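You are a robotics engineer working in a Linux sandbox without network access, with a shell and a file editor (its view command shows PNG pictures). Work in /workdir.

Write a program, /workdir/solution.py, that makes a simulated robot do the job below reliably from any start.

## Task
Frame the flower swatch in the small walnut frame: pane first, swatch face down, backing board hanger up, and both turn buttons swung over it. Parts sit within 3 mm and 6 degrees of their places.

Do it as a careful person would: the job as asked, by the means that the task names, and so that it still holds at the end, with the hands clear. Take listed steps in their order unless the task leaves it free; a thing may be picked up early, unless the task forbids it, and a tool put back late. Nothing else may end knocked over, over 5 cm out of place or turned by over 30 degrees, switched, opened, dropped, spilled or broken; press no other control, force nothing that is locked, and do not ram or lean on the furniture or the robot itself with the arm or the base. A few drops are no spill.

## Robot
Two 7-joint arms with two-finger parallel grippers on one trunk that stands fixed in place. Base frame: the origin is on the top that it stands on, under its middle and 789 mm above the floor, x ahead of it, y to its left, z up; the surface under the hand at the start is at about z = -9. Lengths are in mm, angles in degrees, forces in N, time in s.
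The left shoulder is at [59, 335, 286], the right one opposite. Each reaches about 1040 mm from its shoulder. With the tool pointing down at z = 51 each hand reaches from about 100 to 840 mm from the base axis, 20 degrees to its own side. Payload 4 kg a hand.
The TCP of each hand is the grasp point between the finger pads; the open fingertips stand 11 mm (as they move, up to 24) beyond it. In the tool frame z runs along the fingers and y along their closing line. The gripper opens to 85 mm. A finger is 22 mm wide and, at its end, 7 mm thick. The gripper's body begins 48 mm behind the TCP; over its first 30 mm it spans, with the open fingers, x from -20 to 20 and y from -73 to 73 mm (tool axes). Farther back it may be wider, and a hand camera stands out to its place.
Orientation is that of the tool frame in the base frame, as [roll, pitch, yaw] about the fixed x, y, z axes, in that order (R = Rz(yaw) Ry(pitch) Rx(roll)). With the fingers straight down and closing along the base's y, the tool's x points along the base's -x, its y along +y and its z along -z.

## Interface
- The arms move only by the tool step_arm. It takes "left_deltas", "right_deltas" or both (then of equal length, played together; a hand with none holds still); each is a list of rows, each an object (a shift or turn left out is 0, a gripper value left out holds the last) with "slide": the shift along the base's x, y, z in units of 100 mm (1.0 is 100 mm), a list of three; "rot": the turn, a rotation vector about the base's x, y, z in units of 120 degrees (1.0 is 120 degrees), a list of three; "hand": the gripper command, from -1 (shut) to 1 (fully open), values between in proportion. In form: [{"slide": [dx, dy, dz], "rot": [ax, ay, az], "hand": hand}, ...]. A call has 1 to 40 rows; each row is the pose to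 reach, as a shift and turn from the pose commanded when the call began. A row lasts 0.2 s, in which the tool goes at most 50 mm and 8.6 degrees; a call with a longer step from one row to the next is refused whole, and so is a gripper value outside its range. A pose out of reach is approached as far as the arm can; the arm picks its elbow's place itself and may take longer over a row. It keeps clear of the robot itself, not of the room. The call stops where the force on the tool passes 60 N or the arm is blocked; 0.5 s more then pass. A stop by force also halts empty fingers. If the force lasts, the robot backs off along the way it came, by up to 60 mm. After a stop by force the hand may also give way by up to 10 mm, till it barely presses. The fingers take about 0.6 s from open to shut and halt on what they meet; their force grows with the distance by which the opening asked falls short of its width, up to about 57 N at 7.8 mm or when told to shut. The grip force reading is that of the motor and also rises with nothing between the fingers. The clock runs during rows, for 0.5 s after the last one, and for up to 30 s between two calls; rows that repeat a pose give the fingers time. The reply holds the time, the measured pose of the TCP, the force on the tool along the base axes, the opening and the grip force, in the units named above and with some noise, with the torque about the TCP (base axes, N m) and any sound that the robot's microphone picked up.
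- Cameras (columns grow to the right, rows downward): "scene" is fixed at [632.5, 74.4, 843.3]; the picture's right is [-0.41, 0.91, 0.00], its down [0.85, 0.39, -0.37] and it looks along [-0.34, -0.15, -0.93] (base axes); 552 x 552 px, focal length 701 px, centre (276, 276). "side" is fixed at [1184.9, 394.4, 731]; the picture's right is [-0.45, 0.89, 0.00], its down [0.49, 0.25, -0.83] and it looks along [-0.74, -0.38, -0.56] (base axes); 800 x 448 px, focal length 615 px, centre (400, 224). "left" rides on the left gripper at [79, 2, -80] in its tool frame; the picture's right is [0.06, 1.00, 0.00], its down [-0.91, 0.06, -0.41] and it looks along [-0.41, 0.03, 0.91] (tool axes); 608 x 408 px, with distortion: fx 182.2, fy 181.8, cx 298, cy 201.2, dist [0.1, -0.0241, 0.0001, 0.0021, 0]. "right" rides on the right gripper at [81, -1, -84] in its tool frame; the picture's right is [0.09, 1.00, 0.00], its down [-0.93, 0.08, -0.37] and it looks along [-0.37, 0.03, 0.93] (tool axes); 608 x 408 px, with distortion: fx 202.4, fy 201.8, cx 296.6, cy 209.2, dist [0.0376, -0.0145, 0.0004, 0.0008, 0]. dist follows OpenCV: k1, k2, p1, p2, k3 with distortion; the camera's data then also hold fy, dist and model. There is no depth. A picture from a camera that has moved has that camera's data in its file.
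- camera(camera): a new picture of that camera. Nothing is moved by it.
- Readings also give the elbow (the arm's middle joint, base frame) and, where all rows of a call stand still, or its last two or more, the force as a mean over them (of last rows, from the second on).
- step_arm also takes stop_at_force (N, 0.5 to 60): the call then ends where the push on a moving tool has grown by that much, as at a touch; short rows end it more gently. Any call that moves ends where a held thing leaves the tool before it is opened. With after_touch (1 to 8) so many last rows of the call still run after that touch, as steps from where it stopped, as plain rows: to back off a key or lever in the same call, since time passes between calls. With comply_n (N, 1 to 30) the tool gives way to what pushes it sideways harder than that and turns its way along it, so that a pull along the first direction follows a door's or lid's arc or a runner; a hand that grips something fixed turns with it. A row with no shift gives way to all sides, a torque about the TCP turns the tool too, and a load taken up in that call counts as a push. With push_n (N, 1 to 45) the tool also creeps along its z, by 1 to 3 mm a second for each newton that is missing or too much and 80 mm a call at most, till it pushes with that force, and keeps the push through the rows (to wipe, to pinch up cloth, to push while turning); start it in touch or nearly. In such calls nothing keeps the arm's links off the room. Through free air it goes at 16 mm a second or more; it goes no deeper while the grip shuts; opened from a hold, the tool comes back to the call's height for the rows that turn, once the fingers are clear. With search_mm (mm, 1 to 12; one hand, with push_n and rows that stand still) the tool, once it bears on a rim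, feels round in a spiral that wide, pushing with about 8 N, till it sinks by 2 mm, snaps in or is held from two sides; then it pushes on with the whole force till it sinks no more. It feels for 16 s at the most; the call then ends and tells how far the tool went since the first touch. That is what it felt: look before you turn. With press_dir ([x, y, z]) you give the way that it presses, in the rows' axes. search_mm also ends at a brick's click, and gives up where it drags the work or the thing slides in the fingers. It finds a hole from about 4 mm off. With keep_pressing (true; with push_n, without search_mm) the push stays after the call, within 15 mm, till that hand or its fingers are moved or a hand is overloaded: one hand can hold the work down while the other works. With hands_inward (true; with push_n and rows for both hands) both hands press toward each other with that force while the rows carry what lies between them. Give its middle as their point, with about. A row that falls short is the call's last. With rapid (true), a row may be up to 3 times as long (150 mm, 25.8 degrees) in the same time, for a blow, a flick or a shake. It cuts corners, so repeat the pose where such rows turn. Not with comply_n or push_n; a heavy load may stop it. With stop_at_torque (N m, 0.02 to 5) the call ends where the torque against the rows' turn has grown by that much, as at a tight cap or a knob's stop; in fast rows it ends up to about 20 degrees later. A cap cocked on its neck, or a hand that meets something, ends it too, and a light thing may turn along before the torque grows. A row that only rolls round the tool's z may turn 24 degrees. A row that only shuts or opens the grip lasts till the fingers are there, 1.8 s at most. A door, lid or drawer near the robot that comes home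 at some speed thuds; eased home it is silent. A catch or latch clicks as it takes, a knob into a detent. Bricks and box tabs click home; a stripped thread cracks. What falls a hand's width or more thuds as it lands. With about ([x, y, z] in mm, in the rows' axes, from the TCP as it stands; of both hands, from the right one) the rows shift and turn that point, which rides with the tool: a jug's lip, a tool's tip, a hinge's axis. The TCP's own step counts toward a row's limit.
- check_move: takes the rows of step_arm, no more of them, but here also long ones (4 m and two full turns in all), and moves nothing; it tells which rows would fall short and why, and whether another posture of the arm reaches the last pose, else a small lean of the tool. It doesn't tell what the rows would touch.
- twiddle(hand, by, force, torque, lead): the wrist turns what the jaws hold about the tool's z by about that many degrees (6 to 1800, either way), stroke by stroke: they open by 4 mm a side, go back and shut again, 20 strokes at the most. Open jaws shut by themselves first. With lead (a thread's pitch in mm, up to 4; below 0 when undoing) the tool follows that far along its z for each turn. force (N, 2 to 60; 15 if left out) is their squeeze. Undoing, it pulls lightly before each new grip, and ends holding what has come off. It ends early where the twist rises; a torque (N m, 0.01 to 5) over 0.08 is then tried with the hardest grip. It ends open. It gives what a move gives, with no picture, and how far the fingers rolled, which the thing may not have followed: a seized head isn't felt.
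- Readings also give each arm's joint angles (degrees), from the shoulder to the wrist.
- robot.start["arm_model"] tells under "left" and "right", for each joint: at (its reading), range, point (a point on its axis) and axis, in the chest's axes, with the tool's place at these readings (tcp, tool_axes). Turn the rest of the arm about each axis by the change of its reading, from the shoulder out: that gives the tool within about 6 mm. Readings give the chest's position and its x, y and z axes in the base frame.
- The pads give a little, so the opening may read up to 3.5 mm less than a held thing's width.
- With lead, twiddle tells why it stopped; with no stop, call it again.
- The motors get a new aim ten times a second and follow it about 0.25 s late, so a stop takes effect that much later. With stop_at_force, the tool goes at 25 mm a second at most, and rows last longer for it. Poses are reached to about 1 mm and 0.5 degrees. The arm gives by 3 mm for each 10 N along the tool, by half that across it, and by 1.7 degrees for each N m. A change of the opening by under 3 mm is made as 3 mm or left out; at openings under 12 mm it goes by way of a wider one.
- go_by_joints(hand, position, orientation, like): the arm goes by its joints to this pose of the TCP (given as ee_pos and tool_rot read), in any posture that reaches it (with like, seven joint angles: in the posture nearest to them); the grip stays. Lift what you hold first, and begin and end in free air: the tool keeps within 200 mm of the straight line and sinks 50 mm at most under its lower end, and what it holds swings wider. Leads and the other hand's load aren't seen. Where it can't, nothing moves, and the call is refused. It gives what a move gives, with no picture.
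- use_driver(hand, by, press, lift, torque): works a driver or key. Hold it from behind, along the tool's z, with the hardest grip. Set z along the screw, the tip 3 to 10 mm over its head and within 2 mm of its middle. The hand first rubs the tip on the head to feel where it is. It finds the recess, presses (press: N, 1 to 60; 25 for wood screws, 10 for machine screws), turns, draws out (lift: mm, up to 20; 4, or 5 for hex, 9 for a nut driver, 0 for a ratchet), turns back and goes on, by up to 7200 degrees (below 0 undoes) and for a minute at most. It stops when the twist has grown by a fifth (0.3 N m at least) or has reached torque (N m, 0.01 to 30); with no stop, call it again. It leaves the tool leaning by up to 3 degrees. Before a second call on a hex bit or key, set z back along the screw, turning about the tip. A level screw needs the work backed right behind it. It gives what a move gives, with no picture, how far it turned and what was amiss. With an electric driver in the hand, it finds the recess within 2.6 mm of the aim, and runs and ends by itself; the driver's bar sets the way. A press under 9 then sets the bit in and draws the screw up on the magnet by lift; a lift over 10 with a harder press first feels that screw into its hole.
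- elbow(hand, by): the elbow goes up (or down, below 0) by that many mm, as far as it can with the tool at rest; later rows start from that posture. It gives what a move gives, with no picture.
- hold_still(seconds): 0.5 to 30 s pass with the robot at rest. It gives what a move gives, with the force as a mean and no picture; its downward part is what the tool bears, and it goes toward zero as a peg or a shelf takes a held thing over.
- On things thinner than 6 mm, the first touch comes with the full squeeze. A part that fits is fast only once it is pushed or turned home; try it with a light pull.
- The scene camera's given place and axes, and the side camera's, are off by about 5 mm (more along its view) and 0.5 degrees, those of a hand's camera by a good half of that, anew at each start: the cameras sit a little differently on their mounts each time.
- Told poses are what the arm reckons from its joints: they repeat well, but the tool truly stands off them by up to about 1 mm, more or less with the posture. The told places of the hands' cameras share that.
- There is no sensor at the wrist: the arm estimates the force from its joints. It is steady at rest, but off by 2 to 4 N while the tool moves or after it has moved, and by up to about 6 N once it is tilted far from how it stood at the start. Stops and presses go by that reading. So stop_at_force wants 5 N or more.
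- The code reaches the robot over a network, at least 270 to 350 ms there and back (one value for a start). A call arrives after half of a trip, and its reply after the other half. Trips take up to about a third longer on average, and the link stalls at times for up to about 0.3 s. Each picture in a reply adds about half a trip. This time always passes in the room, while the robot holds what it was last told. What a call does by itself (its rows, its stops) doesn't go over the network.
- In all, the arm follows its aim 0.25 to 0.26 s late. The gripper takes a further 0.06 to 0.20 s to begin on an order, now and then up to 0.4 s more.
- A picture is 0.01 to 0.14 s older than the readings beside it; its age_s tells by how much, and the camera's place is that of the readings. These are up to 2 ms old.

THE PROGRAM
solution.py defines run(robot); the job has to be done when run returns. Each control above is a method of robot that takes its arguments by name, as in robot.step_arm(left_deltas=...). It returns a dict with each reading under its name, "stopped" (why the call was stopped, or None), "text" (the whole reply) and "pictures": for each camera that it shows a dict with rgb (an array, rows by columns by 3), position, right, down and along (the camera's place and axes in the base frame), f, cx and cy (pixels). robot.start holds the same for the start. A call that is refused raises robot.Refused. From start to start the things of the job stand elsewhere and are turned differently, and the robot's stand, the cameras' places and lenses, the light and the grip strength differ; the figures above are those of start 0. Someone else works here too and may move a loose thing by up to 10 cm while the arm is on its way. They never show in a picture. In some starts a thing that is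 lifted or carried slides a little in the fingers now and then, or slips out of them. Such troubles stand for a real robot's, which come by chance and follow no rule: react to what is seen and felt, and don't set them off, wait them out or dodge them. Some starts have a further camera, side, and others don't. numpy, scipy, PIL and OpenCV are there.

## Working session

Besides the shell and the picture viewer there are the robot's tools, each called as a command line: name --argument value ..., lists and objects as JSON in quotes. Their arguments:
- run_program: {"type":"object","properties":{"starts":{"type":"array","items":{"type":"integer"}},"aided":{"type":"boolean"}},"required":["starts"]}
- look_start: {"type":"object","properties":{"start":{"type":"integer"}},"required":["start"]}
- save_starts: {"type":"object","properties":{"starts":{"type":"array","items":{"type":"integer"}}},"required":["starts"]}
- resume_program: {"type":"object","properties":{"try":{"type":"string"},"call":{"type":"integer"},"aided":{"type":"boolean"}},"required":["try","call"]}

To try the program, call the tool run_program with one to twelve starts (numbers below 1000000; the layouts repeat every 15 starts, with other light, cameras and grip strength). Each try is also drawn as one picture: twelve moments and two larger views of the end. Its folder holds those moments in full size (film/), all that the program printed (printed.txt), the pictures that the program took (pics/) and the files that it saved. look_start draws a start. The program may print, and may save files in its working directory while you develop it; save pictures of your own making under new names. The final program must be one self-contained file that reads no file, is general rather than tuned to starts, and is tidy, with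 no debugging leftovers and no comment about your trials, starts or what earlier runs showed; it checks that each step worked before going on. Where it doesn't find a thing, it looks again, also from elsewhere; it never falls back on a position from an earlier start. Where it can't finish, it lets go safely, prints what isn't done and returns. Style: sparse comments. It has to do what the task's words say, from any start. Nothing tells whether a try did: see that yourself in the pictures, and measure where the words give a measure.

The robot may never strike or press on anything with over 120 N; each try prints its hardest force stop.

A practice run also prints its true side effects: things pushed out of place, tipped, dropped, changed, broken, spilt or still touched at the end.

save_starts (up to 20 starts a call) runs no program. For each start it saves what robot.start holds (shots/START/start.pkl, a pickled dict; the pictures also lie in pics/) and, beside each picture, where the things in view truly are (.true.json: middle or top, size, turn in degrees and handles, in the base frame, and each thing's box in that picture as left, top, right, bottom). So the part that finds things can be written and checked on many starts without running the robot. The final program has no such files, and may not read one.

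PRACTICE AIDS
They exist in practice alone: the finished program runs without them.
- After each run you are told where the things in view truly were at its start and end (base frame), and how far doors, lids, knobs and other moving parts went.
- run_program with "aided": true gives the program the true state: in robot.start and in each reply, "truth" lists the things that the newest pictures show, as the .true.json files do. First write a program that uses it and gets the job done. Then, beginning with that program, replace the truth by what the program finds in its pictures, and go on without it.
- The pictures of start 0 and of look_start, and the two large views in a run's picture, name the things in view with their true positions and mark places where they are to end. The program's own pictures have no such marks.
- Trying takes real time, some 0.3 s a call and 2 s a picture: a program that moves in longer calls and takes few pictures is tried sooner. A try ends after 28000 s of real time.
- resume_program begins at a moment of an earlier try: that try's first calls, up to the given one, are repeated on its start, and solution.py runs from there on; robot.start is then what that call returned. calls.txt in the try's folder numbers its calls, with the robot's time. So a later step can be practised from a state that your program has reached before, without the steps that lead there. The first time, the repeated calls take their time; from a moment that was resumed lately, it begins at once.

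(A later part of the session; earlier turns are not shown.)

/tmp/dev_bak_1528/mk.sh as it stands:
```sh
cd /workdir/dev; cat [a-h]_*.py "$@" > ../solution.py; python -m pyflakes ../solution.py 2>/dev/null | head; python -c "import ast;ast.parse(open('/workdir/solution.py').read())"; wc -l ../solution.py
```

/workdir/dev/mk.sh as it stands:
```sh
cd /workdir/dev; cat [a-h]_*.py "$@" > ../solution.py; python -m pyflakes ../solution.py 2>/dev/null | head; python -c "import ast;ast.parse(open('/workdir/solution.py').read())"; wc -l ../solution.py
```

```bash
cd /workdir/dev && sh mk.sh && wc -l ../solution.py && sed -n 1,520p ../solution.py
```

```text
1620 ../solution.py
1620 ../solution.py
"""Frames the flower swatch: pane, swatch face down, backing board, then both turn buttons."""
import collections
import contextlib
import itertools
import re

import cv2
import numpy as np
from scipy import ndimage
from scipy.spatial import ConvexHull, cKDTree
from scipy.spatial.transform import Rotation

X, Y, Z = np.eye(3)


# ---------------------------------------------------------------- geometry

def norm(v):
    return np.linalg.norm(v, axis=-1)


def unit(v):
    return v / np.maximum(norm(v), 1e-9)[..., None]


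def wrap(angle, period=360):
    return (angle + period / 2) % period - period / 2


def bearing(v):
    return np.degrees(np.arctan2(v[1], v[0]))


def angle_between(a, b):
    return np.degrees(np.arccos(np.clip(unit(a) @ unit(b), -1, 1)))


def shift(v):
    T = np.eye(4)
    T[:3, 3] = v
    return T


def turn(v):
    T = np.eye(4)
    T[:3, :3] = cv2.Rodrigues(np.radians(np.asarray(v, float)))[0]
    return T


def turn_about(point, v):
    return shift(point) @ turn(v) @ shift(-np.asarray(point))


def rotvec(R):
    return Rotation.from_matrix(R[:3, :3]).as_rotvec(degrees=True)


def inv(T):
    return np.linalg.inv(T)


def pos(T):
    return T[:3, 3]


def apply(T, points):
    return np.asarray(points, float) @ T[:3, :3].T + T[:3, 3]


def flat_pose(centre, yaw):
    return shift(centre) @ turn(Z * yaw)


def yaw_of(T):
    return bearing(T[:3, 0])


def tilt_of(T):
    return angle_between(T[:3, 2], Z)


def gap(a, b):
    """Distance and angle between two poses."""
    return norm(pos(a) - pos(b)), norm(rotvec(a[:3, :3] @ b[:3, :3].T))


def close(a, b, distance, angle):
    return norm(pos(a) - pos(b)) < distance and gap(a, b)[1] < angle


DOWN = turn(X * 180)
HALF_TURN = turn(Z * 180)


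def tool_pose(point, heading, swing=(0, 0, 0)):
    """A tool that points down with its camera toward heading, then swung aside."""
    return shift(point) @ turn(swing) @ turn(Z * heading) @ DOWN


def split_pose(T):
    swing = unit(np.cross(-Z, T[:3, 2])) * angle_between(-Z, T[:3, 2])
    return pos(T), yaw_of(turn(-swing) @ T), swing



# ---------------------------------------------------------------- arms

FULL_OPENING = 85
EYE = np.array([80, 0, -82])
UPPER_ARM, FOREARM, WRIST = 420, 314, 309
# Balls (x, y, z, radius) in the tool frame that cover the hand, its camera and the wrist.
HAND_BALLS = np.array([
    [0, 42, 0, 16], [0, -42, 0, 16], [0, 0, 8, 16], [0, 30, -10, 26], [0, -30, -10, 26],
    [0, 40, -62, 36], [0, -40, -62, 36], [0, 0, -110, 48], [80, 0, -92, 34], [-55, 0, -118, 32],
    [0, 0, -170, 48], [55, 0, -170, 42], [0, 0, -240, 48], [0, 0, -WRIST, 58]])


class Trouble(Exception):
    """A step did not go as planned."""


class NoWay(Trouble):
    """Neither arm can do a step as things lie."""


def tip_reach(opening):
    """How far the fingertips stand beyond the TCP."""
    return 10.5 + (np.sqrt(57.15 ** 2 - (opening / 2 - 5) ** 2) - 43.1) * 0.942


def eased(count):
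    steps = np.minimum(np.minimum(np.arange(1, count + 3), np.arange(count + 2, 0, -1)), 3)
    return np.cumsum(steps) / steps.sum()


class Arm:
    def __init__(self, robot, name):
        self.robot, self.name = robot, name
        self.outward = 1 if name == "left" else -1
        self.shoulder = np.add(robot.start["arm_model"][name]["point"][1], robot.start["chest position"])
        self.read(robot.start)
        self.aim, self.cornered = self.pose, False

    def read(self, reply):
        def get(key):
            return reply[f"{self.name}_{key}"]

        self.pose = shift(get("ee_pos"))
        self.pose[:3, :3] = Rotation.from_euler("xyz", get("tool_rot"), degrees=True).as_matrix()
        self.opening, self.squeeze = get("opening"), get("grasp_force")
        self.force, self.joints = np.array(get("force")), get("joint angles")

    def wrist(self, T):
        return apply(T, -Z * WRIST) - self.shoulder

    def strain(self, T):
        """How awkward a tool pose is with the elbow up: 0 is easy, over 50 is hopeless."""
        wrist = self.wrist(T)
        span = norm(wrist)
        if not 246 < span < 728:
            return 100
        dip = np.arccos((FOREARM ** 2 + span ** 2 - UPPER_ARM ** 2) / (2 * FOREARM * span))
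        forearm = apply(turn(unit(np.cross(Z, wrist)) * np.degrees(dip)), wrist)
        bend = angle_between(forearm, T[:3, 2])
        roll = angle_between(np.cross(T[:3, 2], forearm), T[:3, 1])
        excess = [(300 - span) / 25, (span - 670) / 25, (20 - bend) / 12, (bend - 95) / 10,
                  (roll - 115) / 25, (150 - norm(wrist[:2])) / 30, -wrist[0] / 50,
                  (200 - norm(pos(T) - self.shoulder)) / 15]
        return np.sum(np.maximum(excess, 0) ** 2)

    def line(self, a, b, step=35, step_turn=7.5):
        """Poses from a to b. Long ways curve round the shoulder's front; the roll keeps the last joint off its end."""
        (p, heading, swing), (q, last_heading, last_swing) = split_pose(a), split_pose(b)
        start, end = bearing(self.wrist(a)), bearing(self.wrist(b))
        wound = -self.outward * self.joints[6] if gap(a, self.aim)[1] < 1 else 0
        roll = wrap(last_heading - end) + end - wrap(heading - start - wound) - start - wound
        if gap(a, b)[1] < 30:
            roll = wrap(roll)
        out, back = (complex(*(point - self.shoulder)[:2]) for point in (p, q))
        sweep = np.log(back) - np.log(out)
        far = abs(back - out) > 80

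        def point(t):
            around = out * np.exp(sweep * t) - out - (back - out) * t
            return p + (q - p) * t + far * np.array([around.real, around.imag, 0])

        length = np.hypot(abs(sweep) * max(abs(out), abs(back)), (q - p)[2]) if far else norm(q - p)
        count = max(length / step, (abs(roll) + norm(last_swing - swing)) / step_turn)
        return [tool_pose(point(t), heading + roll * t, swing + (last_swing - swing) * t)
                for t in (eased(int(np.ceil(count))) if count > 0.5 else [1])]

    def rows(self, poses, openings=None):
        rows, before = [], np.zeros(3)
        for k, T in enumerate(poses):
            v = rotvec(T[:3, :3] @ self.aim[:3, :3].T)
            before = min(v, v - unit(v) * 360, key=lambda w: norm(w - before))
            rows.append({"slide": ((pos(T) - pos(self.aim)) / 100).tolist(), "rot": (before / 120).tolist()})
            if openings:
                rows[-1]["hand"] = float(np.clip(2 * openings[k] / FULL_OPENING - 1, -1, 1))
        return {f"{self.name}_deltas": rows}

    def reach(self, poses):
        """How many of the poses the arm can play before one falls short."""
        try:
            text = self.robot.check_move(**self.rows(poses))["text"]
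        except self.robot.Refused:
            return 0
        if "every row is in reach" in text:
            return len(poses)
        first = re.search(r"row (\d+)", text)
        return int(first[1]) - 1 if first else 0

    def send(self, poses, openings=None, **options):
        try:
            reply = self.robot.step_arm(**self.rows(poses, openings), **options)
        except self.robot.Refused as refusal:
            raise Trouble(f"a move was refused: {refusal}") from None
        self.read(reply)
        self.aim, self.cornered = poses[-1], "out of reach" in reply["text"]
        if reply["stopped"] or self.cornered:
            self.aim = self.pose
            return reply["stopped"] or "a pose was out of reach"
        return None

    def follow(self, poses, openings=None, free=True):
        """Plays the poses. In free air the readings also correct the reckoned aim."""
        poses, openings = poses + poses[-1:], openings and openings + openings[-1:]
        for k in range(0, len(poses), 40):
            stop = self.send(poses[k:k + 40], openings and openings[k:k + 40])
            if stop:
                raise Trouble(stop)
        if free:
            off, twist = gap(self.pose, self.aim)
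            share = 1 if off > 1.2 or twist > 0.7 else 0.3
            twist = rotvec(self.pose[:3, :3] @ self.aim[:3, :3].T)
            self.aim = (shift((pos(self.pose) - pos(self.aim)) * share)
                        @ turn_about(pos(self.aim), twist * share) @ self.aim)

    def move(self, T, step=35, free=True):
        self.follow(self.line(self.aim, T, step), free=free)

    def settle(self, T, within=0.35):
        """Moves till the readings agree with T."""
        for _ in range(5):
            self.move(T @ inv(self.pose) @ self.aim, 8, free=False)
            off, twist = gap(self.pose, T)
            if off < within and twist < 0.5:
                break

    def wound_up(self):
        return abs(self.joints[2]) > 100

    def unwind(self):
        """Keeps a high pose, but takes the plain elbow-up posture."""
        like = [float(-self.outward * bearing(self.wrist(self.pose))), 12, 0, 98, 0, 70, 60]
        angles = Rotation.from_matrix(self.pose[:3, :3]).as_euler("xyz", degrees=True)
        with contextlib.suppress(self.robot.Refused):
            self.read(self.robot.go_by_joints(
                hand=self.name, position=pos(self.pose).tolist(), orientation=angles.tolist(), like=like))
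            self.aim = self.pose

    def get_free(self, other):
        """Eases the last joint off its end and edges away from the rest of the robot."""
        if abs(self.joints[6]) > 170:
            self.move(self.aim @ turn(-Z * 25 * self.outward * np.sign(self.joints[6])))
        away = unit((pos(self.pose) - other.shoulder) * [1, 1, 0])
        for way in (unit(away + X), away, X, Z):
            path = self.line(self.aim, shift(way * 30) @ self.aim)
            if self.reach(path) == len(path):
                return self.follow(path)

    def grip(self, *openings):
        self.follow([self.aim] * len(openings), list(openings), free=False)

    def touch(self, T, force=6):
        """Creeps toward T and tells whether the tool met something on the way."""
        start, way = self.aim, pos(T) - pos(self.aim)
        count = int(np.clip(norm(way) / 1.5, 1, 40))
        stop = self.send([shift(way * (k + 1) / count) @ start for k in range(count)], stop_at_force=force)
        if stop:
            self.aim = shift(unit(way) * ((pos(self.pose) - pos(start)) @ unit(way))) @ start
        return bool(stop)


# ---------------------------------------------------------------- pictures

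# Brightness, then red against green and yellow against blue, which count for more.
OPPONENT = np.array([[0.3, 1, 0.5], [0.4, -1, 0.5], [0.3, 0, -1]], np.float32) * np.float32([1, 1.5, 1.5])
TONES = np.array([[1, 0.5, 1 / 3], [-1, 0.5, 1 / 3], [0, -1, 1 / 3]], np.float32)


def box(pose, low, high):
    return inv(pose), np.minimum(low, high), np.maximum(low, high)


def hand_boxes(tool, opening):
    tip, half = tip_reach(opening), opening / 2
    boxes = [box(tool, [-38, -45, -140], [38, 45, -62]), box(tool, [-22, -40, -70], [22, 40, -52])]
    for side in (-1, 1):
        boxes += [box(tool, [-12, side * (half - 0.5), tip - 39], [12, side * (half + 9), tip + 1]),
                  box(tool, [-9, side * half, tip - 39], [9, side * (half + 15), tip - 2]),
                  box(tool, [-20, side * max(half - 14, 0), -100], [20, side * (half + 32), tip - 36])]
    return boxes


def tones(colours):
    """Redness, yellowness and lightness on a log scale, where a colour cast is a mere offset."""
    return np.log(np.maximum(colours @ inv(OPPONENT), 0) + 12) @ TONES


class View:
    """A picture, its camera's place and the boxes that hide parts of it."""

    def __init__(self, picture, blockers=()):
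        self.image = picture["rgb"].astype(np.float32) @ OPPONENT
        sample = tones(self.image[::4, ::4].reshape(-1, 3))
        self.cast = np.median(sample[sample[:, 2] >= min(4.3, np.median(sample[:, 2]))], 0)
        self.pose = shift(picture["position"])
        self.pose[:3, :3] = np.column_stack([picture["right"], picture["down"], picture["along"]])
        self.focal = np.array([picture["f"], picture.get("fy", picture["f"])])
        self.centre = np.array([picture["cx"], picture["cy"]]) - 0.5
        self.dist = picture.get("dist", np.zeros(5))
        self.blockers = list(blockers)

    def project(self, points):
        local = apply(inv(self.pose), points)
        x, y = np.moveaxis(local[..., :2] / np.maximum(local[..., 2:], 1), -1, 0)
        k1, k2, p1, p2, k3 = self.dist
        r = np.minimum(x * x + y * y, 4)
        gain = 1 + r * (k1 + r * (k2 + r * k3)) + 2 * (p1 * y + p2 * x).clip(-0.1, 0.1)
        return np.stack([x * gain + p2 * r, y * gain + p1 * r], -1) * self.focal + self.centre

    def at(self, pixels):
        grid = pixels.astype(np.float32).reshape(len(pixels), -1, 2)
        colours = cv2.remap(self.image, grid, None, cv2.INTER_LINEAR, borderMode=cv2.BORDER_REPLICATE)
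        return colours.reshape(*pixels.shape[:-1], 3)

    def colours(self, points):
        return self.at(self.project(points))

    def tones(self, points):
        """Tones against those of the room; what is burnt out to white has no tint to take off."""
        seen = tones(self.colours(points))
        burnt = np.clip((seen[..., 2:] - 5.5) / 0.06, 0, 1)
        return seen - self.cast * (1 - burnt * np.float32([1, 1, 0]))

    def sees(self, points, blockers=()):
        pixels = self.project(points)
        seen = np.all((pixels > 3) & (pixels < np.array(self.image.shape[1::-1]) - 4), -1)
        for to_box, low, high in self.blockers + list(blockers):
            eye = apply(to_box, pos(self.pose))
            ray = apply(to_box, points) - eye + 1e-9
            a, b = (low - eye) / ray, (high - eye) / ray
            enter, leave = np.minimum(a, b).max(-1), np.maximum(a, b).min(-1)
            seen &= (enter > leave) | (leave < 0) | (enter > 1 - 0.6 / norm(ray))
        return seen


# ---------------------------------------------------------------- shapes

# Sizes at scale 1; the true scale is measured.
SHEET = np.array([86.5, 54.4])
FRAME, POCKET = np.array([127, 94.8]), np.array([89.2, 57])
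FRAME_HEIGHT, RIM, PIVOT = 13.7, 18.9, 54
REST, RIB_HEIGHT, RIB_OFFSET = np.array([230, 80, 16]), 11, 22
SIDES = np.array([X, Y, -X, -Y])
THICKNESS = {"pane": 2, "swatch": 2.7, "board": 3.5}
HANGER = np.array([28, 12, 10.6])
BUTTON = np.array([[-4, -4, 0], [21, 4, 12]])


def outline(size, z, drop=0, centre=(0, 0), hole=False, sides=range(4), piece=12):
    """Short stretches of a rectangle's edges: start, end, way off the face, and the wall below."""
    stretches = []
    for side in sides:
        out = apply(turn(Z * 90 * side), X)
        half = size[1 - side % 2] / 2 - 1.5
        stops = np.linspace(-half, half, max(1, round(2 * half / piece)) + 1)
        points = [*centre, z] + out * size[side % 2] / 2 + np.cross(Z, out) * stops[:, None]
        stretches += [[a, b, -out if hole else out, -Z * drop] for a, b in zip(points, points[1:])]
    return stretches


def patch(size, z, count=(9, 6), centre=(0, 0)):
    x, y = np.meshgrid(*[np.linspace(-s / 2, s / 2, n) for s, n in zip(size, count)])
    return np.column_stack([x.ravel() + centre[0], y.ravel() + centre[1], np.full(x.size, float(z))])


def block(size, bottom, top, centre=(0, 0)):
    half = np.array(size[:2]) / 2
    return [*(centre - half), bottom], [*(centre + half), top]


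class Shape:
    def __init__(self, edges, face, blocks=()):
        self.edges, self.face, self.blocks = np.array(edges, float), np.array(face), np.array(blocks)
        self.points = np.vstack([self.edges[:, 0], self.face])


def finger_shape(opening, origin):
    """The outline of both pads, in the tool's axes about origin."""
    tip, half, edges, face = tip_reach(opening), opening / 2, [], []
    for side in (-1, 1):
        stretches = [[(9.3, half + 3, tip), (9.3, half + 7, tip), X],
                     [(9.3, half + 8.1, tip - 1.5), (9.3, half + 8.1, tip - 5.5), Y]]
        stretches += [[(x, half, tip), (x + 7, half, tip), -Y] for x in (-7, 0)]
        stretches += [[(-10, half, tip - z), (-10, half, tip - z - 9), -X] for z in (6, 15, 24)]
        edges += [np.array([a, b, out, (0, 0, 0)]) * [1, side, 1] for a, b, out in stretches]
        face += [[x, side * half, tip - z] for x in (-4, 4) for z in (12, 25)]
    edges = np.array(edges)
    edges[:, :2] -= origin
    return Shape(edges, face - origin)


def ring(size, z):
    return np.array(outline(size, z))[:, 0]


SHAPES = {
    "frame": Shape(outline(FRAME, 0) + outline(POCKET, 0, hole=True), ring(FRAME - RIM, 0),
                   [block(FRAME * (1 - out ** 2) + RIM * out ** 2, -FRAME_HEIGHT, 0, out * (FRAME - RIM) / 2)
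                    for out in SIDES[:, :2]]),
    "pane": Shape(outline(SHEET, 2, 2), patch(SHEET - 16, 2, (6, 4)), [block(SHEET, 0, 2)]),
    "swatch": Shape(outline(SHEET, 2.7, 2.7), patch(SHEET - 16, 2.7, (6, 4)), [block(SHEET, 0, 2.7)]),
    "board": Shape(outline(SHEET, 3.5, 2), ring(SHEET - 18, 3.5),
                   [block(SHEET, 0, 3.5), block(HANGER, 3.5, 3.5 + HANGER[2])]),
    "rest": Shape(outline(REST, -RIB_HEIGHT, 2, sides=(1, 3)), patch(REST[:2] - 14, -5, (12, 4)),
                  [block(REST, -REST[2], -RIB_HEIGHT)]
                  + [block((REST[0] + 60, 5.5), -RIB_HEIGHT, 0, (0, y)) for y in (-RIB_OFFSET, RIB_OFFSET)]),
}
# Mean and spread of the tones that a thing shows against the room.
LOOKS = {
    "frame": [((0.2, 0.24, -0.35), (0.1, 0.12, 0.4))],
    "pane": [((-0.16, -0.06, 0.25), (0.08, 0.1, 0.35))],
    "swatch": [((0.25, 0.03, 0.28), (0.11, 0.09, 0.3)), ((0.01, 0.1, 0.46), (0.06, 0.11, 0.2))],
    "board": [((0.16, 0.32, 0), (0.07, 0.1, 0.35))],
    "rest": [((0.2, 0.38, -0.16), (0.09, 0.13, 0.4))],
}


def likeness(looks, seen):
    return np.max([np.exp(-np.sum(((seen - np.float32(mean)) / np.float32(spread)) ** 2, -1) / 6)
                   for mean, spread in looks], 0)


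def boxes_of(shape, pose, scale):
    return [box(pose, low * scale, high * scale) for low, high in shape.blocks]


# ---------------------------------------------------------------- fitting shapes to edges

Fit = collections.namedtuple("Fit", "pose scale support shown")


def nudged(pose, change):
    return shift(change[:3]) @ turn_about(pos(pose), change[3:6]) @ pose


def turned_like(found, pose):
    """Every shape looks the same after half a turn; this picks the way round that is nearer to pose."""
    return found._replace(pose=found.pose @ HALF_TURN) if gap(found.pose, pose)[1] > 90 else found


def find_edges(view, shape, pose, scale, reach, blockers):
    """For each visible stretch: how it moves with the pose, and the likely edges across it."""
    a, b = (apply(pose, shape.edges[:, k] * scale) for k in (0, 1))
    out, wall = (shape.edges[:, k] @ pose[:3, :3].T for k in (2, 3))
    wall = wall * scale * (np.sum((pos(view.pose) - a) * out, 1) > 0)[:, None]
    a, b = a + wall, b + wall
    blockers = list(blockers) + boxes_of(shape, pose, scale)
    middle, face = (a + b) / 2, apply(pose, shape.face * scale)
    seen = view.sees(np.array([a, b, middle]), blockers).all(0)
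    face_seen = view.sees(face, blockers)
    own = np.median(view.colours(face[face_seen] if face_seen.any() else face), 0)

    start, end, centre = view.project(a), view.project(b), view.project(middle)
    across = unit((end - start) @ [[0, 1], [-1, 0]])
    across *= np.sign(np.sum((view.project(middle + out) - centre) * across, 1))[:, None]
    steps = np.arange(-reach - 3, reach + 3.1, 0.5)
    pixels = (centre[:, None, None] + across[:, None, None] * steps[:, None, None]
              + (end - start)[:, None, None] * np.linspace(-0.5, 0.5, 11)[:, None])
    colours = view.at(pixels).mean(2)
    slope = 2 * norm(ndimage.gaussian_filter1d(colours, 1.2, axis=1, order=1))
    unlike = norm((colours - own) * [0.5, 1, 1]) + 4
    inner, outer = np.roll(unlike, 5, 1), np.roll(unlike, -5, 1)
    merit = np.tanh((slope / 6) ** 2) * (0.3 + 0.7 * np.clip(0.3 + 1.5 * (outer - inner) / (outer + inner), 0, 1))
    before, after = np.roll(slope, 1, 1), np.roll(slope, -1, 1)
    merit *= (slope > before) & (slope >= after) & (np.abs(steps) <= reach)
    merit *= np.sqrt(slope / (ndimage.maximum_filter1d(slope, 13, axis=1) + 1e-6))
    place = steps + 0.25 * ((after - before) / np.maximum(2 * slope - before - after, 1e-6)).clip(-1, 1)
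    best = np.argsort(-merit, 1)[:, :4]

    pull = np.column_stack([np.sum((view.project(middle + axis) - centre) * across, 1) for axis in (X, Y, Z)])
    lever = middle - pos(pose)
    moves = np.column_stack([pull, np.radians(np.cross(lever, pull)), np.sum(lever * pull, 1) / 100])
    return moves[seen], np.take_along_axis(place, best, 1)[seen], np.take_along_axis(merit, best, 1)[seen]


def fit(shape, pose, scale, views, spread, blockers=()):
    """Refines a pose; spread tells how far x, y, z, the three turns and the size (%) may be off."""
    spread = np.maximum(spread, 1e-3)
    dice, total = np.random.default_rng(0), np.zeros(7)
    zoom = max(view.focal[0] / norm(pos(view.pose) - apply(pose, shape.face[0])) for view in views)
    for reach, guesses in ((np.ceil(3 + 2.5 * spread[0] * zoom), 160), (4, 24), (3, 1)):
        found = [find_edges(view, shape, pose, scale, reach, blockers) for view in views]
        moves, places, merits = (np.concatenate(column) for column in zip(*found))
        if len(moves) < 5:
            return Fit(pose, scale, 0, 0)
        changes = dice.normal(size=(guesses, 7)) * spread * np.linspace(0, 1.2 if guesses > 100 else 0.3, guesses)[:, None]
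        for slack in (reach / 2, reach / 3.5, 1.2, 0.9, 0.7, 0.7):
            misses = places - (changes @ moves.T)[..., None]
            weights = merits * np.exp(-0.5 * (misses / slack) ** 2)
            aims, weights = places[np.arange(len(places)), weights.argmax(2)], weights.max(2)
            weighted = moves.T * weights[:, None] * 4 / slack ** 2
            changes = np.linalg.solve(weighted @ moves + np.diag(spread ** -2.0),
                                      weighted @ aims[..., None] - (total / spread ** 2)[:, None])[..., 0]
        best = np.argmax(weights.sum(1) - 0.12 * np.sum(((total + changes) / spread) ** 2, 1))
        total += changes[best]
        pose, scale = nudged(pose, changes[best]), scale * (1 + changes[best, 6] / 100)
    return Fit(pose, scale, weights[best].mean(), len(moves) / len(shape.edges) / len(views))
```

run_program --starts '[300,301,302,303,304,305,306,307,308,309]'

```text
start 300: the program ran to its end; ended at 567 s after 271 calls; force stops 0; side effects: none; picture: runs/034_start300/film.png
truly, at the start (base frame, mm): small walnut frame middle [413.0, 30.0, -2.0], turned -134.0 degrees; acrylic pane middle [581.0, -33.0, 7.0], turned -33.0 degrees; flower swatch middle [440.0, -157.0, 8.0], turned 131.0 degrees; backing board middle [582.0, -38.0, 15.0], turned 75.0 degrees; left turn button middle [443.0, 75.0, 9.0], turned to 0.0 degrees (shut 90.0, open 0.0); ribbed rest middle [508.0, -98.0, -1.0], turned 41.0 degrees; pen pot middle [278.0, -240.0, 40.0], turned 163.0 degrees; small canvas middle [277.0, 166.0, 0.0], turned 48.0 degrees; teal dotted cotton middle [277.0, 167.0, -9.0], its own corners [[287.0, -27.0, -9.0], [469.0, 173.0, -9.0], [269.0, 357.0, -9.0], [87.0, 157.0, -8.0]],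 100% lying open; right turn button middle [384.0, -14.0, 9.0], turned to 0.0 degrees (shut 90.0, open 0.0); sponge middle [188.0, 390.0, 7.0]
truly, at the end (base frame, mm): small walnut frame middle [412.0, 32.0, -2.0], turned -131.0 degrees; acrylic pane middle [412.0, 33.0, -4.0], turned 49.0 degrees; flower swatch middle [412.0, 33.0, -2.0], turned -131.0 degrees; backing board middle [412.0, 33.0, 7.0], turned 48.0 degrees; pen pot middle [278.0, -240.0, 40.0], turned 163.0 degrees; small canvas middle [277.0, 166.0, 0.0], turned 48.0 degrees; teal dotted cotton middle [277.0, 167.0, -9.0], its own corners [[287.0, -27.0, -9.0], [469.0, 173.0, -9.0], [269.0, 357.0, -9.0], [87.0, 157.0, -8.0]], 100% lying open; sponge middle [188.0, 390.0, 7.0]; left turn button middle [440.0, 64.0, 9.0], turned to 89.8 degrees (shut 90.0, open 0.0); right turn button middle [384.0, 0.0, 9.0], turned to 86.8 degrees (shut 90.0, open 0.0)
truly, parts that move: left turn button turns from 90 (shut) to 0 (open) degrees: 0 at the start, 0 to 89.8 on the way, 89.8 at the end; right turn button turns from 90 (shut) to 0 (open) degrees: 0 at the start, 0 to 87.5 on the way, 86.8 at the end
Trying again: stopped in row 6 (right hand): the held thing left the tool; the commanded pose is now the measured one
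The swatch is framed.

start 301: the program ran to its end; ended at 408 s after 187 calls; force stops 0; side effects: none; picture: runs/034_start301/film.png
truly, at the start (base frame, mm): small walnut frame middle [399.0, -21.0, 1.0], turned -127.0 degrees; acrylic pane middle [553.0, -7.0, 11.0], turned -25.0 degrees; flower swatch middle [456.0, -144.0, 12.0], turned 146.0 degrees; backing board middle [345.0, 70.0, 2.0], turned 46.0 degrees; left turn button middle [423.0, 28.0, 13.0], turned to 0.0 degrees (shut 90.0, open 0.0); pen pot middle [285.0, -262.0, 44.0], turned -125.0 degrees; small canvas middle [259.0, 178.0, 3.0], turned 52.0 degrees; teal dotted cotton middle [259.0, 179.0, -5.0], its own corners [[283.0, -14.0, -5.0], [449.0, 199.0, -5.0], [237.0, 368.0, -5.0], [70.0, 155.0, -5.0]], 100% lying open; ribbed rest middle [502.0, -76.0, 2.0], turned 56.0 degrees; right turn button middle [375.0, -70.0, 13.0], turned to 0.0 degrees (shut 90.0, open 0.0)
truly, at the end (base frame, mm): small walnut frame middle [400.0, -17.0, 1.0], turned -126.0 degrees; acrylic pane middle [401.0, -17.0, 0.0], turned 54.0 degrees; flower swatch middle [399.0, -16.0, 2.0], turned -126.0 degrees; backing board middle [400.0, -17.0, 11.0], turned 55.0 degrees; pen pot middle [285.0, -262.0, 44.0], turned -125.0 degrees; small canvas middle [259.0, 178.0, 3.0], turned 52.0 degrees; teal dotted cotton middle [259.0, 179.0, -5.0], its own corners [[283.0, -14.0, -5.0], [449.0, 199.0, -5.0], [237.0, 368.0, -5.0], [70.0, 155.0, -5.0]], 100% lying open; left turn button middle [425.0, 18.0, 13.0], turned to 90.0 degrees (shut 90.0, open 0.0); sponge middle [130.0, 443.0, 11.0]
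truly, parts that move: left turn button turns from 90 (shut) to 0 (open) degrees: 0 at the start, 0 to 90 on the way, 90 at the end; right turn button turns from 90 (shut) to 0 (open) degrees: 0 at the start, 0 to 88.4 on the way, 88.4 at the end
The swatch is framed.

start 302: the program ran to its end; ended at 488 s after 233 calls; force stops 0; side effects: none; picture: runs/034_start302/film.png
truly, at the start (base frame, mm): small walnut frame middle [385.0, -15.0, 7.0], turned 39.0 degrees; acrylic pane middle [494.0, -95.0, 18.0], turned -48.0 degrees; flower swatch middle [341.0, -183.0, 19.0], turned 120.0 degrees; backing board middle [358.0, -21.0, 22.0], turned -19.0 degrees; right turn button middle [421.0, 27.0, 19.0], turned to 0.0 degrees (shut 90.0, open 0.0); left turn button middle [350.0, -57.0, 19.0], turned to 0.0 degrees (shut 90.0, open 0.0); ribbed rest middle [419.0, -137.0, 9.0], turned 30.0 degrees; small canvas middle [202.0, 159.0, 8.0], turned 34.0 degrees; teal dotted cotton middle [203.0, 160.0, 0.0], its own corners [[165.0, -31.0, 0.0], [390.0, 120.0, 0.0], [240.0, 346.0, 0.0], [15.0, 195.0, 1.0]], 100% lying open
truly, at the end (base frame, mm): small walnut frame middle [388.0, -16.0, 7.0], turned 41.0 degrees; acrylic pane middle [388.0, -15.0, 5.0], turned -140.0 degrees; flower swatch middle [389.0, -16.0, 8.0], turned 40.0 degrees; backing board middle [388.0, -15.0, 16.0], turned -139.0 degrees; sponge middle [196.0, 437.0, 16.0]; small canvas middle [202.0, 159.0, 8.0], turned 34.0 degrees; teal dotted cotton middle [203.0, 160.0, 0.0], its own corners [[165.0, -31.0, 0.0], [390.0, 120.0, 0.0], [240.0, 346.0, 0.0], [15.0, 195.0, 1.0]], 100% lying open; right turn button middle [421.0, 13.0, 19.0], turned to 89.4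 degrees (shut 90.0, open 0.0); ribbed rest middle [419.0, -137.0, 9.0], turned 30.0 degrees
truly, parts that move: right turn button turns from 90 (shut) to 0 (open) degrees: 0 at the start, 0 to 89.5 on the way, 89.4 at the end; left turn button turns from 90 (shut) to 0 (open) degrees: 0 at the start, 0 to 89.6 on the way, 89.6 at the end
The swatch is framed.

start 303: the program ran to its end; ended at 453 s after 224 calls; force stops 0; side effects: none; picture: runs/034_start303/film.png
truly, at the start (base frame, mm): small walnut frame middle [286.0, -50.0, 5.0], turned 63.0 degrees; acrylic pane middle [530.0, -30.0, 14.0], turned 127.0 degrees; flower swatch middle [377.0, -141.0, 15.0], turned 127.0 degrees; backing board middle [492.0, 17.0, 16.0], turned 37.0 degrees; ribbed rest middle [452.0, -84.0, 6.0], turned 37.0 degrees; pen pot middle [231.0, -287.0, 47.0], turned -75.0 degrees; left turn button middle [271.0, -103.0, 17.0], turned to 0.0 degrees (shut 90.0, open 0.0); right turn button middle [301.0, 4.0, 17.0], turned to 0.0 degrees (shut 90.0, open 0.0); small canvas middle [215.0, 177.0, 6.0], turned 46.0 degrees; teal dotted cotton middle [215.0, 178.0, -2.0], its own corners [[218.0, -16.0, -2.0], [406.0, 178.0, -2.0], [212.0, 368.0, -2.0], [24.0, 174.0, -1.0]], 100% lying open
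truly, at the end (base frame, mm): small walnut frame middle [287.0, -50.0, 5.0], turned 63.0 degrees; acrylic pane middle [287.0, -50.0, 3.0], turned -117.0 degrees; flower swatch middle [287.0, -51.0, 6.0], turned 63.0 degrees; backing board middle [287.0, -50.0, 14.0], turned 63.0 degrees; pen pot middle [231.0, -287.0, 47.0], turned -75.0 degrees; small canvas middle [215.0, 177.0, 6.0], turned 46.0 degrees; teal dotted cotton middle [215.0, 178.0, -2.0], its own corners [[218.0, -16.0, -2.0], [406.0, 178.0, -2.0], [212.0, 368.0, -2.0], [24.0, 174.0, -1.0]], 100% lying open; sponge middle [125.0, 438.0, 14.0]
truly, parts that move: left turn button turns from 90 (shut) to 0 (open) degrees: 0 at the start, 0 to 90.3 on the way, 90.3 at the end; right turn button turns from 90 (shut) to 0 (open) degrees: 0 at the start, 0 to 89.8 on the way, 89.7 at the end
The swatch is framed.

start 304: the program ran to its end; ended at 489 s after 241 calls; force stops 0; side effects: none; picture: runs/034_start304/film.png
truly, at the start (base frame, mm): small walnut frame middle [357.0, -182.0, 3.0], turned 18.0 degrees; acrylic pane middle [378.0, -309.0, 15.0], turned 103.0 degrees; flower swatch middle [213.0, -302.0, 15.0], turned 88.0 degrees; backing board middle [378.0, -226.0, 18.0], turned 85.0 degrees; right turn button middle [401.0, -157.0, 14.0], turned to 0.0 degrees (shut 90.0, open 0.0); small canvas middle [262.0, 22.0, 5.0], turned 14.0 degrees; teal dotted cotton middle [263.0, 23.0, -3.0], its own corners [[162.0, -143.0, -3.0], [425.0, -80.0, -3.0], [363.0, 185.0, -3.0], [100.0, 121.0, -3.0]], 100% lying open; left turn button middle [312.0, -206.0, 14.0], turned to 0.0 degrees (shut 90.0, open 0.0); ribbed rest middle [297.0, -305.0, 5.0], turned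 -2.0 degrees; sponge middle [342.0, 243.0, 13.0]
truly, at the end (base frame, mm): small walnut frame middle [359.0, -184.0, 3.0], turned 19.0 degrees; acrylic pane middle [359.0, -184.0, 1.0], turned -161.0 degrees; flower swatch middle [359.0, -184.0, 4.0], turned 19.0 degrees; backing board middle [359.0, -183.0, 12.0], turned -161.0 degrees; sponge middle [342.0, 243.0, 13.0]; ribbed rest middle [296.0, -306.0, 5.0], turned -2.0 degrees
truly, parts that move: right turn button turns from 90 (shut) to 0 (open) degrees: 0 at the start, 0 to 89.5 on the way, 89.5 at the end; left turn button turns from 90 (shut) to 0 (open) degrees: 0 at the start, 0 to 89.2 on the way, 89.2 at the end
The swatch is framed.

start 305: the program ran to its end; ended at 578 s after 292 calls; force stops 0; side effects: none; picture: runs/034_start305/film.png
truly, at the start (base frame, mm): small walnut frame middle [359.0, -95.0, 6.0], turned 39.0 degrees; acrylic pane middle [496.0, -143.0, 15.0], turned 132.0 degrees; flower swatch middle [346.0, -237.0, 15.0], turned 122.0 degrees; backing board middle [420.0, -222.0, 22.0], turned -150.0 degrees; right turn button middle [394.0, -52.0, 18.0], turned to 0.0 degrees (shut 90.0, open 0.0); ribbed rest middle [424.0, -189.0, 6.0], turned 32.0 degrees; left turn button middle [323.0, -137.0, 18.0], turned to 0.0 degrees (shut 90.0, open 0.0); pen pot middle [248.0, -332.0, 48.0], turned 59.0 degrees; small canvas middle [255.0, 106.0, 8.0], turned 37.0 degrees; teal dotted cotton middle [255.0, 107.0, -1.0], its own corners [[228.0, -85.0, -1.0], [444.0, 77.0, -1.0], [282.0, 295.0, -1.0], [66.0, 133.0, 0.0]], 100% lying open
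truly, at the end (base frame, mm): small walnut frame middle [359.0, -97.0, 6.0], turned 39.0 degrees; acrylic pane middle [359.0, -96.0, 4.0], turned -141.0 degrees; flower swatch middle [359.0, -98.0, 7.0], turned 39.0 degrees; backing board middle [359.0, -98.0, 15.0], turned -141.0 degrees; pen pot middle [248.0, -332.0, 48.0], turned 59.0 degrees; sponge middle [179.0, 376.0, 15.0]; small canvas middle [255.0, 106.0, 8.0], turned 37.0 degrees; teal dotted cotton middle [255.0, 107.0, -1.0], its own corners [[228.0, -85.0, -1.0], [444.0, 77.0, -1.0], [282.0, 295.0, -1.0], [66.0, 133.0, 0.0]], 100% lying open
truly, parts that move: right turn button turns from 90 (shut) to 0 (open) degrees: 0 at the start, 0 to 90 on the way, 90 at the end; left turn button turns from 90 (shut) to 0 (open) degrees: 0 at the start, 0 to 89.7 on the way, 89.7 at the end
Trying again: the pane could not be lined up with the pocket
The swatch is framed.

start 306: the program ran to its end; ended at 471 s after 215 calls; force stops 0; side effects: none; picture: runs/034_start306/film.png
truly, at the start (base frame, mm): small walnut frame middle [373.0, -105.0, 5.0], turned 29.0 degrees; acrylic pane middle [457.0, -243.0, 17.0], turned 102.0 degrees; flower swatch middle [272.0, -273.0, 17.0], turned 100.0 degrees; backing board middle [200.0, -326.0, 6.0], turned 106.0 degrees; right turn button middle [416.0, -67.0, 18.0], turned to 0.0 degrees (shut 90.0, open 0.0); left turn button middle [329.0, -142.0, 18.0], turned to 0.0 degrees (shut 90.0, open 0.0); small canvas middle [245.0, 78.0, 7.0], turned 19.0 degrees; teal dotted cotton middle [246.0, 79.0, -1.0], its own corners [[159.0, -95.0, -1.0], [415.0, -10.0, -1.0], [331.0, 248.0, -1.0], [75.0, 163.0, -1.0]], 100% lying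 open; ribbed rest middle [362.0, -257.0, 7.0], turned 10.0 degrees
truly, at the end (base frame, mm): small walnut frame middle [376.0, -109.0, 5.0], turned 33.0 degrees; acrylic pane middle [375.0, -109.0, 4.0], turned -147.0 degrees; flower swatch middle [376.0, -109.0, 6.0], turned 33.0 degrees; backing board middle [376.0, -110.0, 15.0], turned 33.0 degrees; sponge middle [278.0, 386.0, 15.0]; small canvas middle [245.0, 78.0, 7.0], turned 19.0 degrees; ribbed rest middle [362.0, -257.0, 7.0], turned 10.0 degrees; teal dotted cotton middle [246.0, 79.0, -1.0], its own corners [[159.0, -95.0, -1.0], [415.0, -10.0, -1.0], [331.0, 248.0, -1.0], [75.0, 163.0, -1.0]], 100% lying open
truly, parts that move: right turn button turns from 90 (shut) to 0 (open) degrees: 0 at the start, 0 to 87.4 on the way, 87.4 at the end; left turn button turns from 90 (shut) to 0 (open) degrees: 0 at the start, 0 to 88.9 on the way, 88.9 at the end
The swatch is framed.

start 307: the program ran to its end; ended at 534 s after 261 calls; force stops 0; side effects: none; picture: runs/034_start307/film.png
truly, at the start (base frame, mm): small walnut frame middle [424.0, 17.0, 3.0], turned -105.0 degrees; acrylic pane middle [603.0, 111.0, 12.0], turned -28.0 degrees; flower swatch middle [525.0, -36.0, 13.0], turned 153.0 degrees; backing board middle [554.0, 124.0, 18.0], turned 139.0 degrees; right turn button middle [420.0, -36.0, 14.0], turned to 0.0 degrees (shut 90.0, open 0.0); left turn button middle [428.0, 69.0, 14.0], turned to 0.0 degrees (shut 90.0, open 0.0); ribbed rest middle [562.0, 37.0, 4.0], turned 63.0 degrees; small canvas middle [251.0, 196.0, 5.0], turned 61.0 degrees; teal dotted cotton middle [251.0, 197.0, -3.0], its own corners [[304.0, 10.0, -3.0],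 [436.0, 245.0, -3.0], [201.0, 380.0, -3.0], [68.0, 144.0, -3.0]], 100% lying open
truly, at the end (base frame, mm): small walnut frame middle [423.0, 17.0, 3.0], turned -105.0 degrees; acrylic pane middle [423.0, 18.0, 1.0], turned -105.0 degrees; flower swatch middle [423.0, 18.0, 4.0], turned 75.0 degrees; backing board middle [422.0, 19.0, 12.0], turned 75.0 degrees; small canvas middle [251.0, 196.0, 5.0], turned 61.0 degrees; teal dotted cotton middle [251.0, 197.0, -3.0], its own corners [[304.0, 10.0, -3.0], [436.0, 245.0, -3.0], [201.0, 380.0, -3.0], [68.0, 144.0, -3.0]], 100% lying open; left turn button middle [433.0, 58.0, 14.0], turned to 90.0 degrees (shut 90.0, open 0.0); right turn button middle [412.0, -23.0, 14.0], turned to 89.3 degrees (shut 90.0, open 0.0); ribbed rest middle [561.0, 35.0, 4.0], turned 63.0 degrees
truly, parts that move: right turn button turns from 90 (shut) to 0 (open) degrees: 0 at the start, 0 to 89.3 on the way, 89.3 at the end; left turn button turns from 90 (shut) to 0 (open) degrees: 0 at the start, 0 to 90.1 on the way, 90 at the end
Trying again: the frame is no longer in sight
The swatch is framed.

start 308: the program ran to its end; ended at 600 s after 303 calls; force stops 0; side effects: none; picture: runs/034_start308/film.png
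truly, at the start (base frame, mm): small walnut frame middle [365.0, 25.0, 6.0], turned 36.0 degrees; acrylic pane middle [561.0, -2.0, 18.0], turned -58.0 degrees; flower swatch middle [416.0, -90.0, 18.0], turned 122.0 degrees; backing board middle [295.0, 14.0, 19.0], turned -92.0 degrees; pen pot middle [280.0, -212.0, 48.0], turned 171.0 degrees; ribbed rest middle [486.0, -46.0, 8.0], turned 32.0 degrees; right turn button middle [402.0, 64.0, 17.0], turned to 0.0 degrees (shut 90.0, open 0.0); left turn button middle [329.0, -14.0, 17.0], turned to 0.0 degrees (shut 90.0, open 0.0); small canvas middle [246.0, 189.0, 8.0], turned 42.0 degrees; teal dotted cotton middle [246.0, 190.0, 0.0], its own corners [[236.0, -4.0, 0.0], [437.0, 178.0, 0.0], [256.0, 380.0, 0.0], [56.0, 199.0, 0.0]], 100% lying open; sponge middle [144.0, 429.0, 15.0]
truly, at the end (base frame, mm): small walnut frame middle [363.0, 34.0, 6.0], turned 45.0 degrees; acrylic pane middle [364.0, 34.0, 4.0], turned 44.0 degrees; flower swatch middle [364.0, 35.0, 7.0], turned -135.0 degrees; backing board middle [364.0, 34.0, 15.0], turned -135.0 degrees; pen pot middle [280.0, -212.0, 48.0], turned 171.0 degrees; small canvas middle [246.0, 189.0, 8.0], turned 42.0 degrees; teal dotted cotton middle [246.0, 190.0, 0.0], its own corners [[236.0, -4.0, 0.0], [437.0, 178.0, 0.0], [256.0, 380.0, 0.0], [56.0, 199.0, 0.0]], 100% lying open; right turn button middle [393.0, 64.0, 17.0], turned to 88.9 degrees (shut 90.0, open 0.0); sponge middle [144.0, 429.0, 15.0]; ribbed rest middle [488.0, -45.0, 8.0], turned 32.0 degrees; left turn button middle [333.0, 4.0, 17.0], turned to 88.3 degrees (shut 90.0, open 0.0)
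truly, parts that move: right turn button turns from 90 (shut) to 0 (open) degrees: 0 at the start, 0 to 89 on the way, 88.9 at the end; left turn button turns from 90 (shut) to 0 (open) degrees: 0 at the start, 0 to 88.3 on the way, 88.3 at the end
Trying again: stopped in row 14 (right hand): the held thing left the tool; the commanded pose is now the measured one
The swatch is framed.

start 309: the program ran to its end; ended at 467 s after 206 calls; force stops 0; side effects: none; picture: runs/034_start309/film.png
truly, at the start (base frame, mm): small walnut frame middle [250.0, -216.0, 1.0], turned 10.0 degrees; acrylic pane middle [459.0, -295.0, 12.0], turned -67.0 degrees; flower swatch middle [284.0, -325.0, 12.0], turned 100.0 degrees; backing board middle [199.0, -377.0, 1.0], turned -96.0 degrees; glue bottle middle [439.0, -120.0, 82.0], turned 114.0 degrees; ribbed rest middle [373.0, -309.0, 2.0], turned 10.0 degrees; small canvas middle [277.0, 17.0, 3.0], turned 14.0 degrees; right turn button middle [302.0, -196.0, 13.0], turned to 0.0 degrees (shut 90.0, open 0.0); teal dotted cotton middle [277.0, 17.0, -6.0], its own corners [[177.0, -149.0, -6.0], [440.0, -84.0, -6.0], [376.0, 180.0, -6.0], [114.0, 114.0, -5.0]], 100% lying open
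truly, at the end (base frame, mm): small walnut frame middle [249.0, -217.0, 1.0], turned 11.0 degrees; acrylic pane middle [249.0, -216.0, -1.0], turned 11.0 degrees; flower swatch middle [250.0, -216.0, 2.0], turned -169.0 degrees; backing board middle [249.0, -217.0, 11.0], turned -169.0 degrees; sponge middle [305.0, 234.0, 10.0]
truly, parts that move: right turn button turns from 90 (shut) to 0 (open) degrees: 0 at the start, 0 to 89.4 on the way, 89.4 at the end; left turn button turns from 90 (shut) to 0 (open) degrees: 0 at the start, 0 to 89.3 on the way, 89.3 at the end
The swatch is framed.
```

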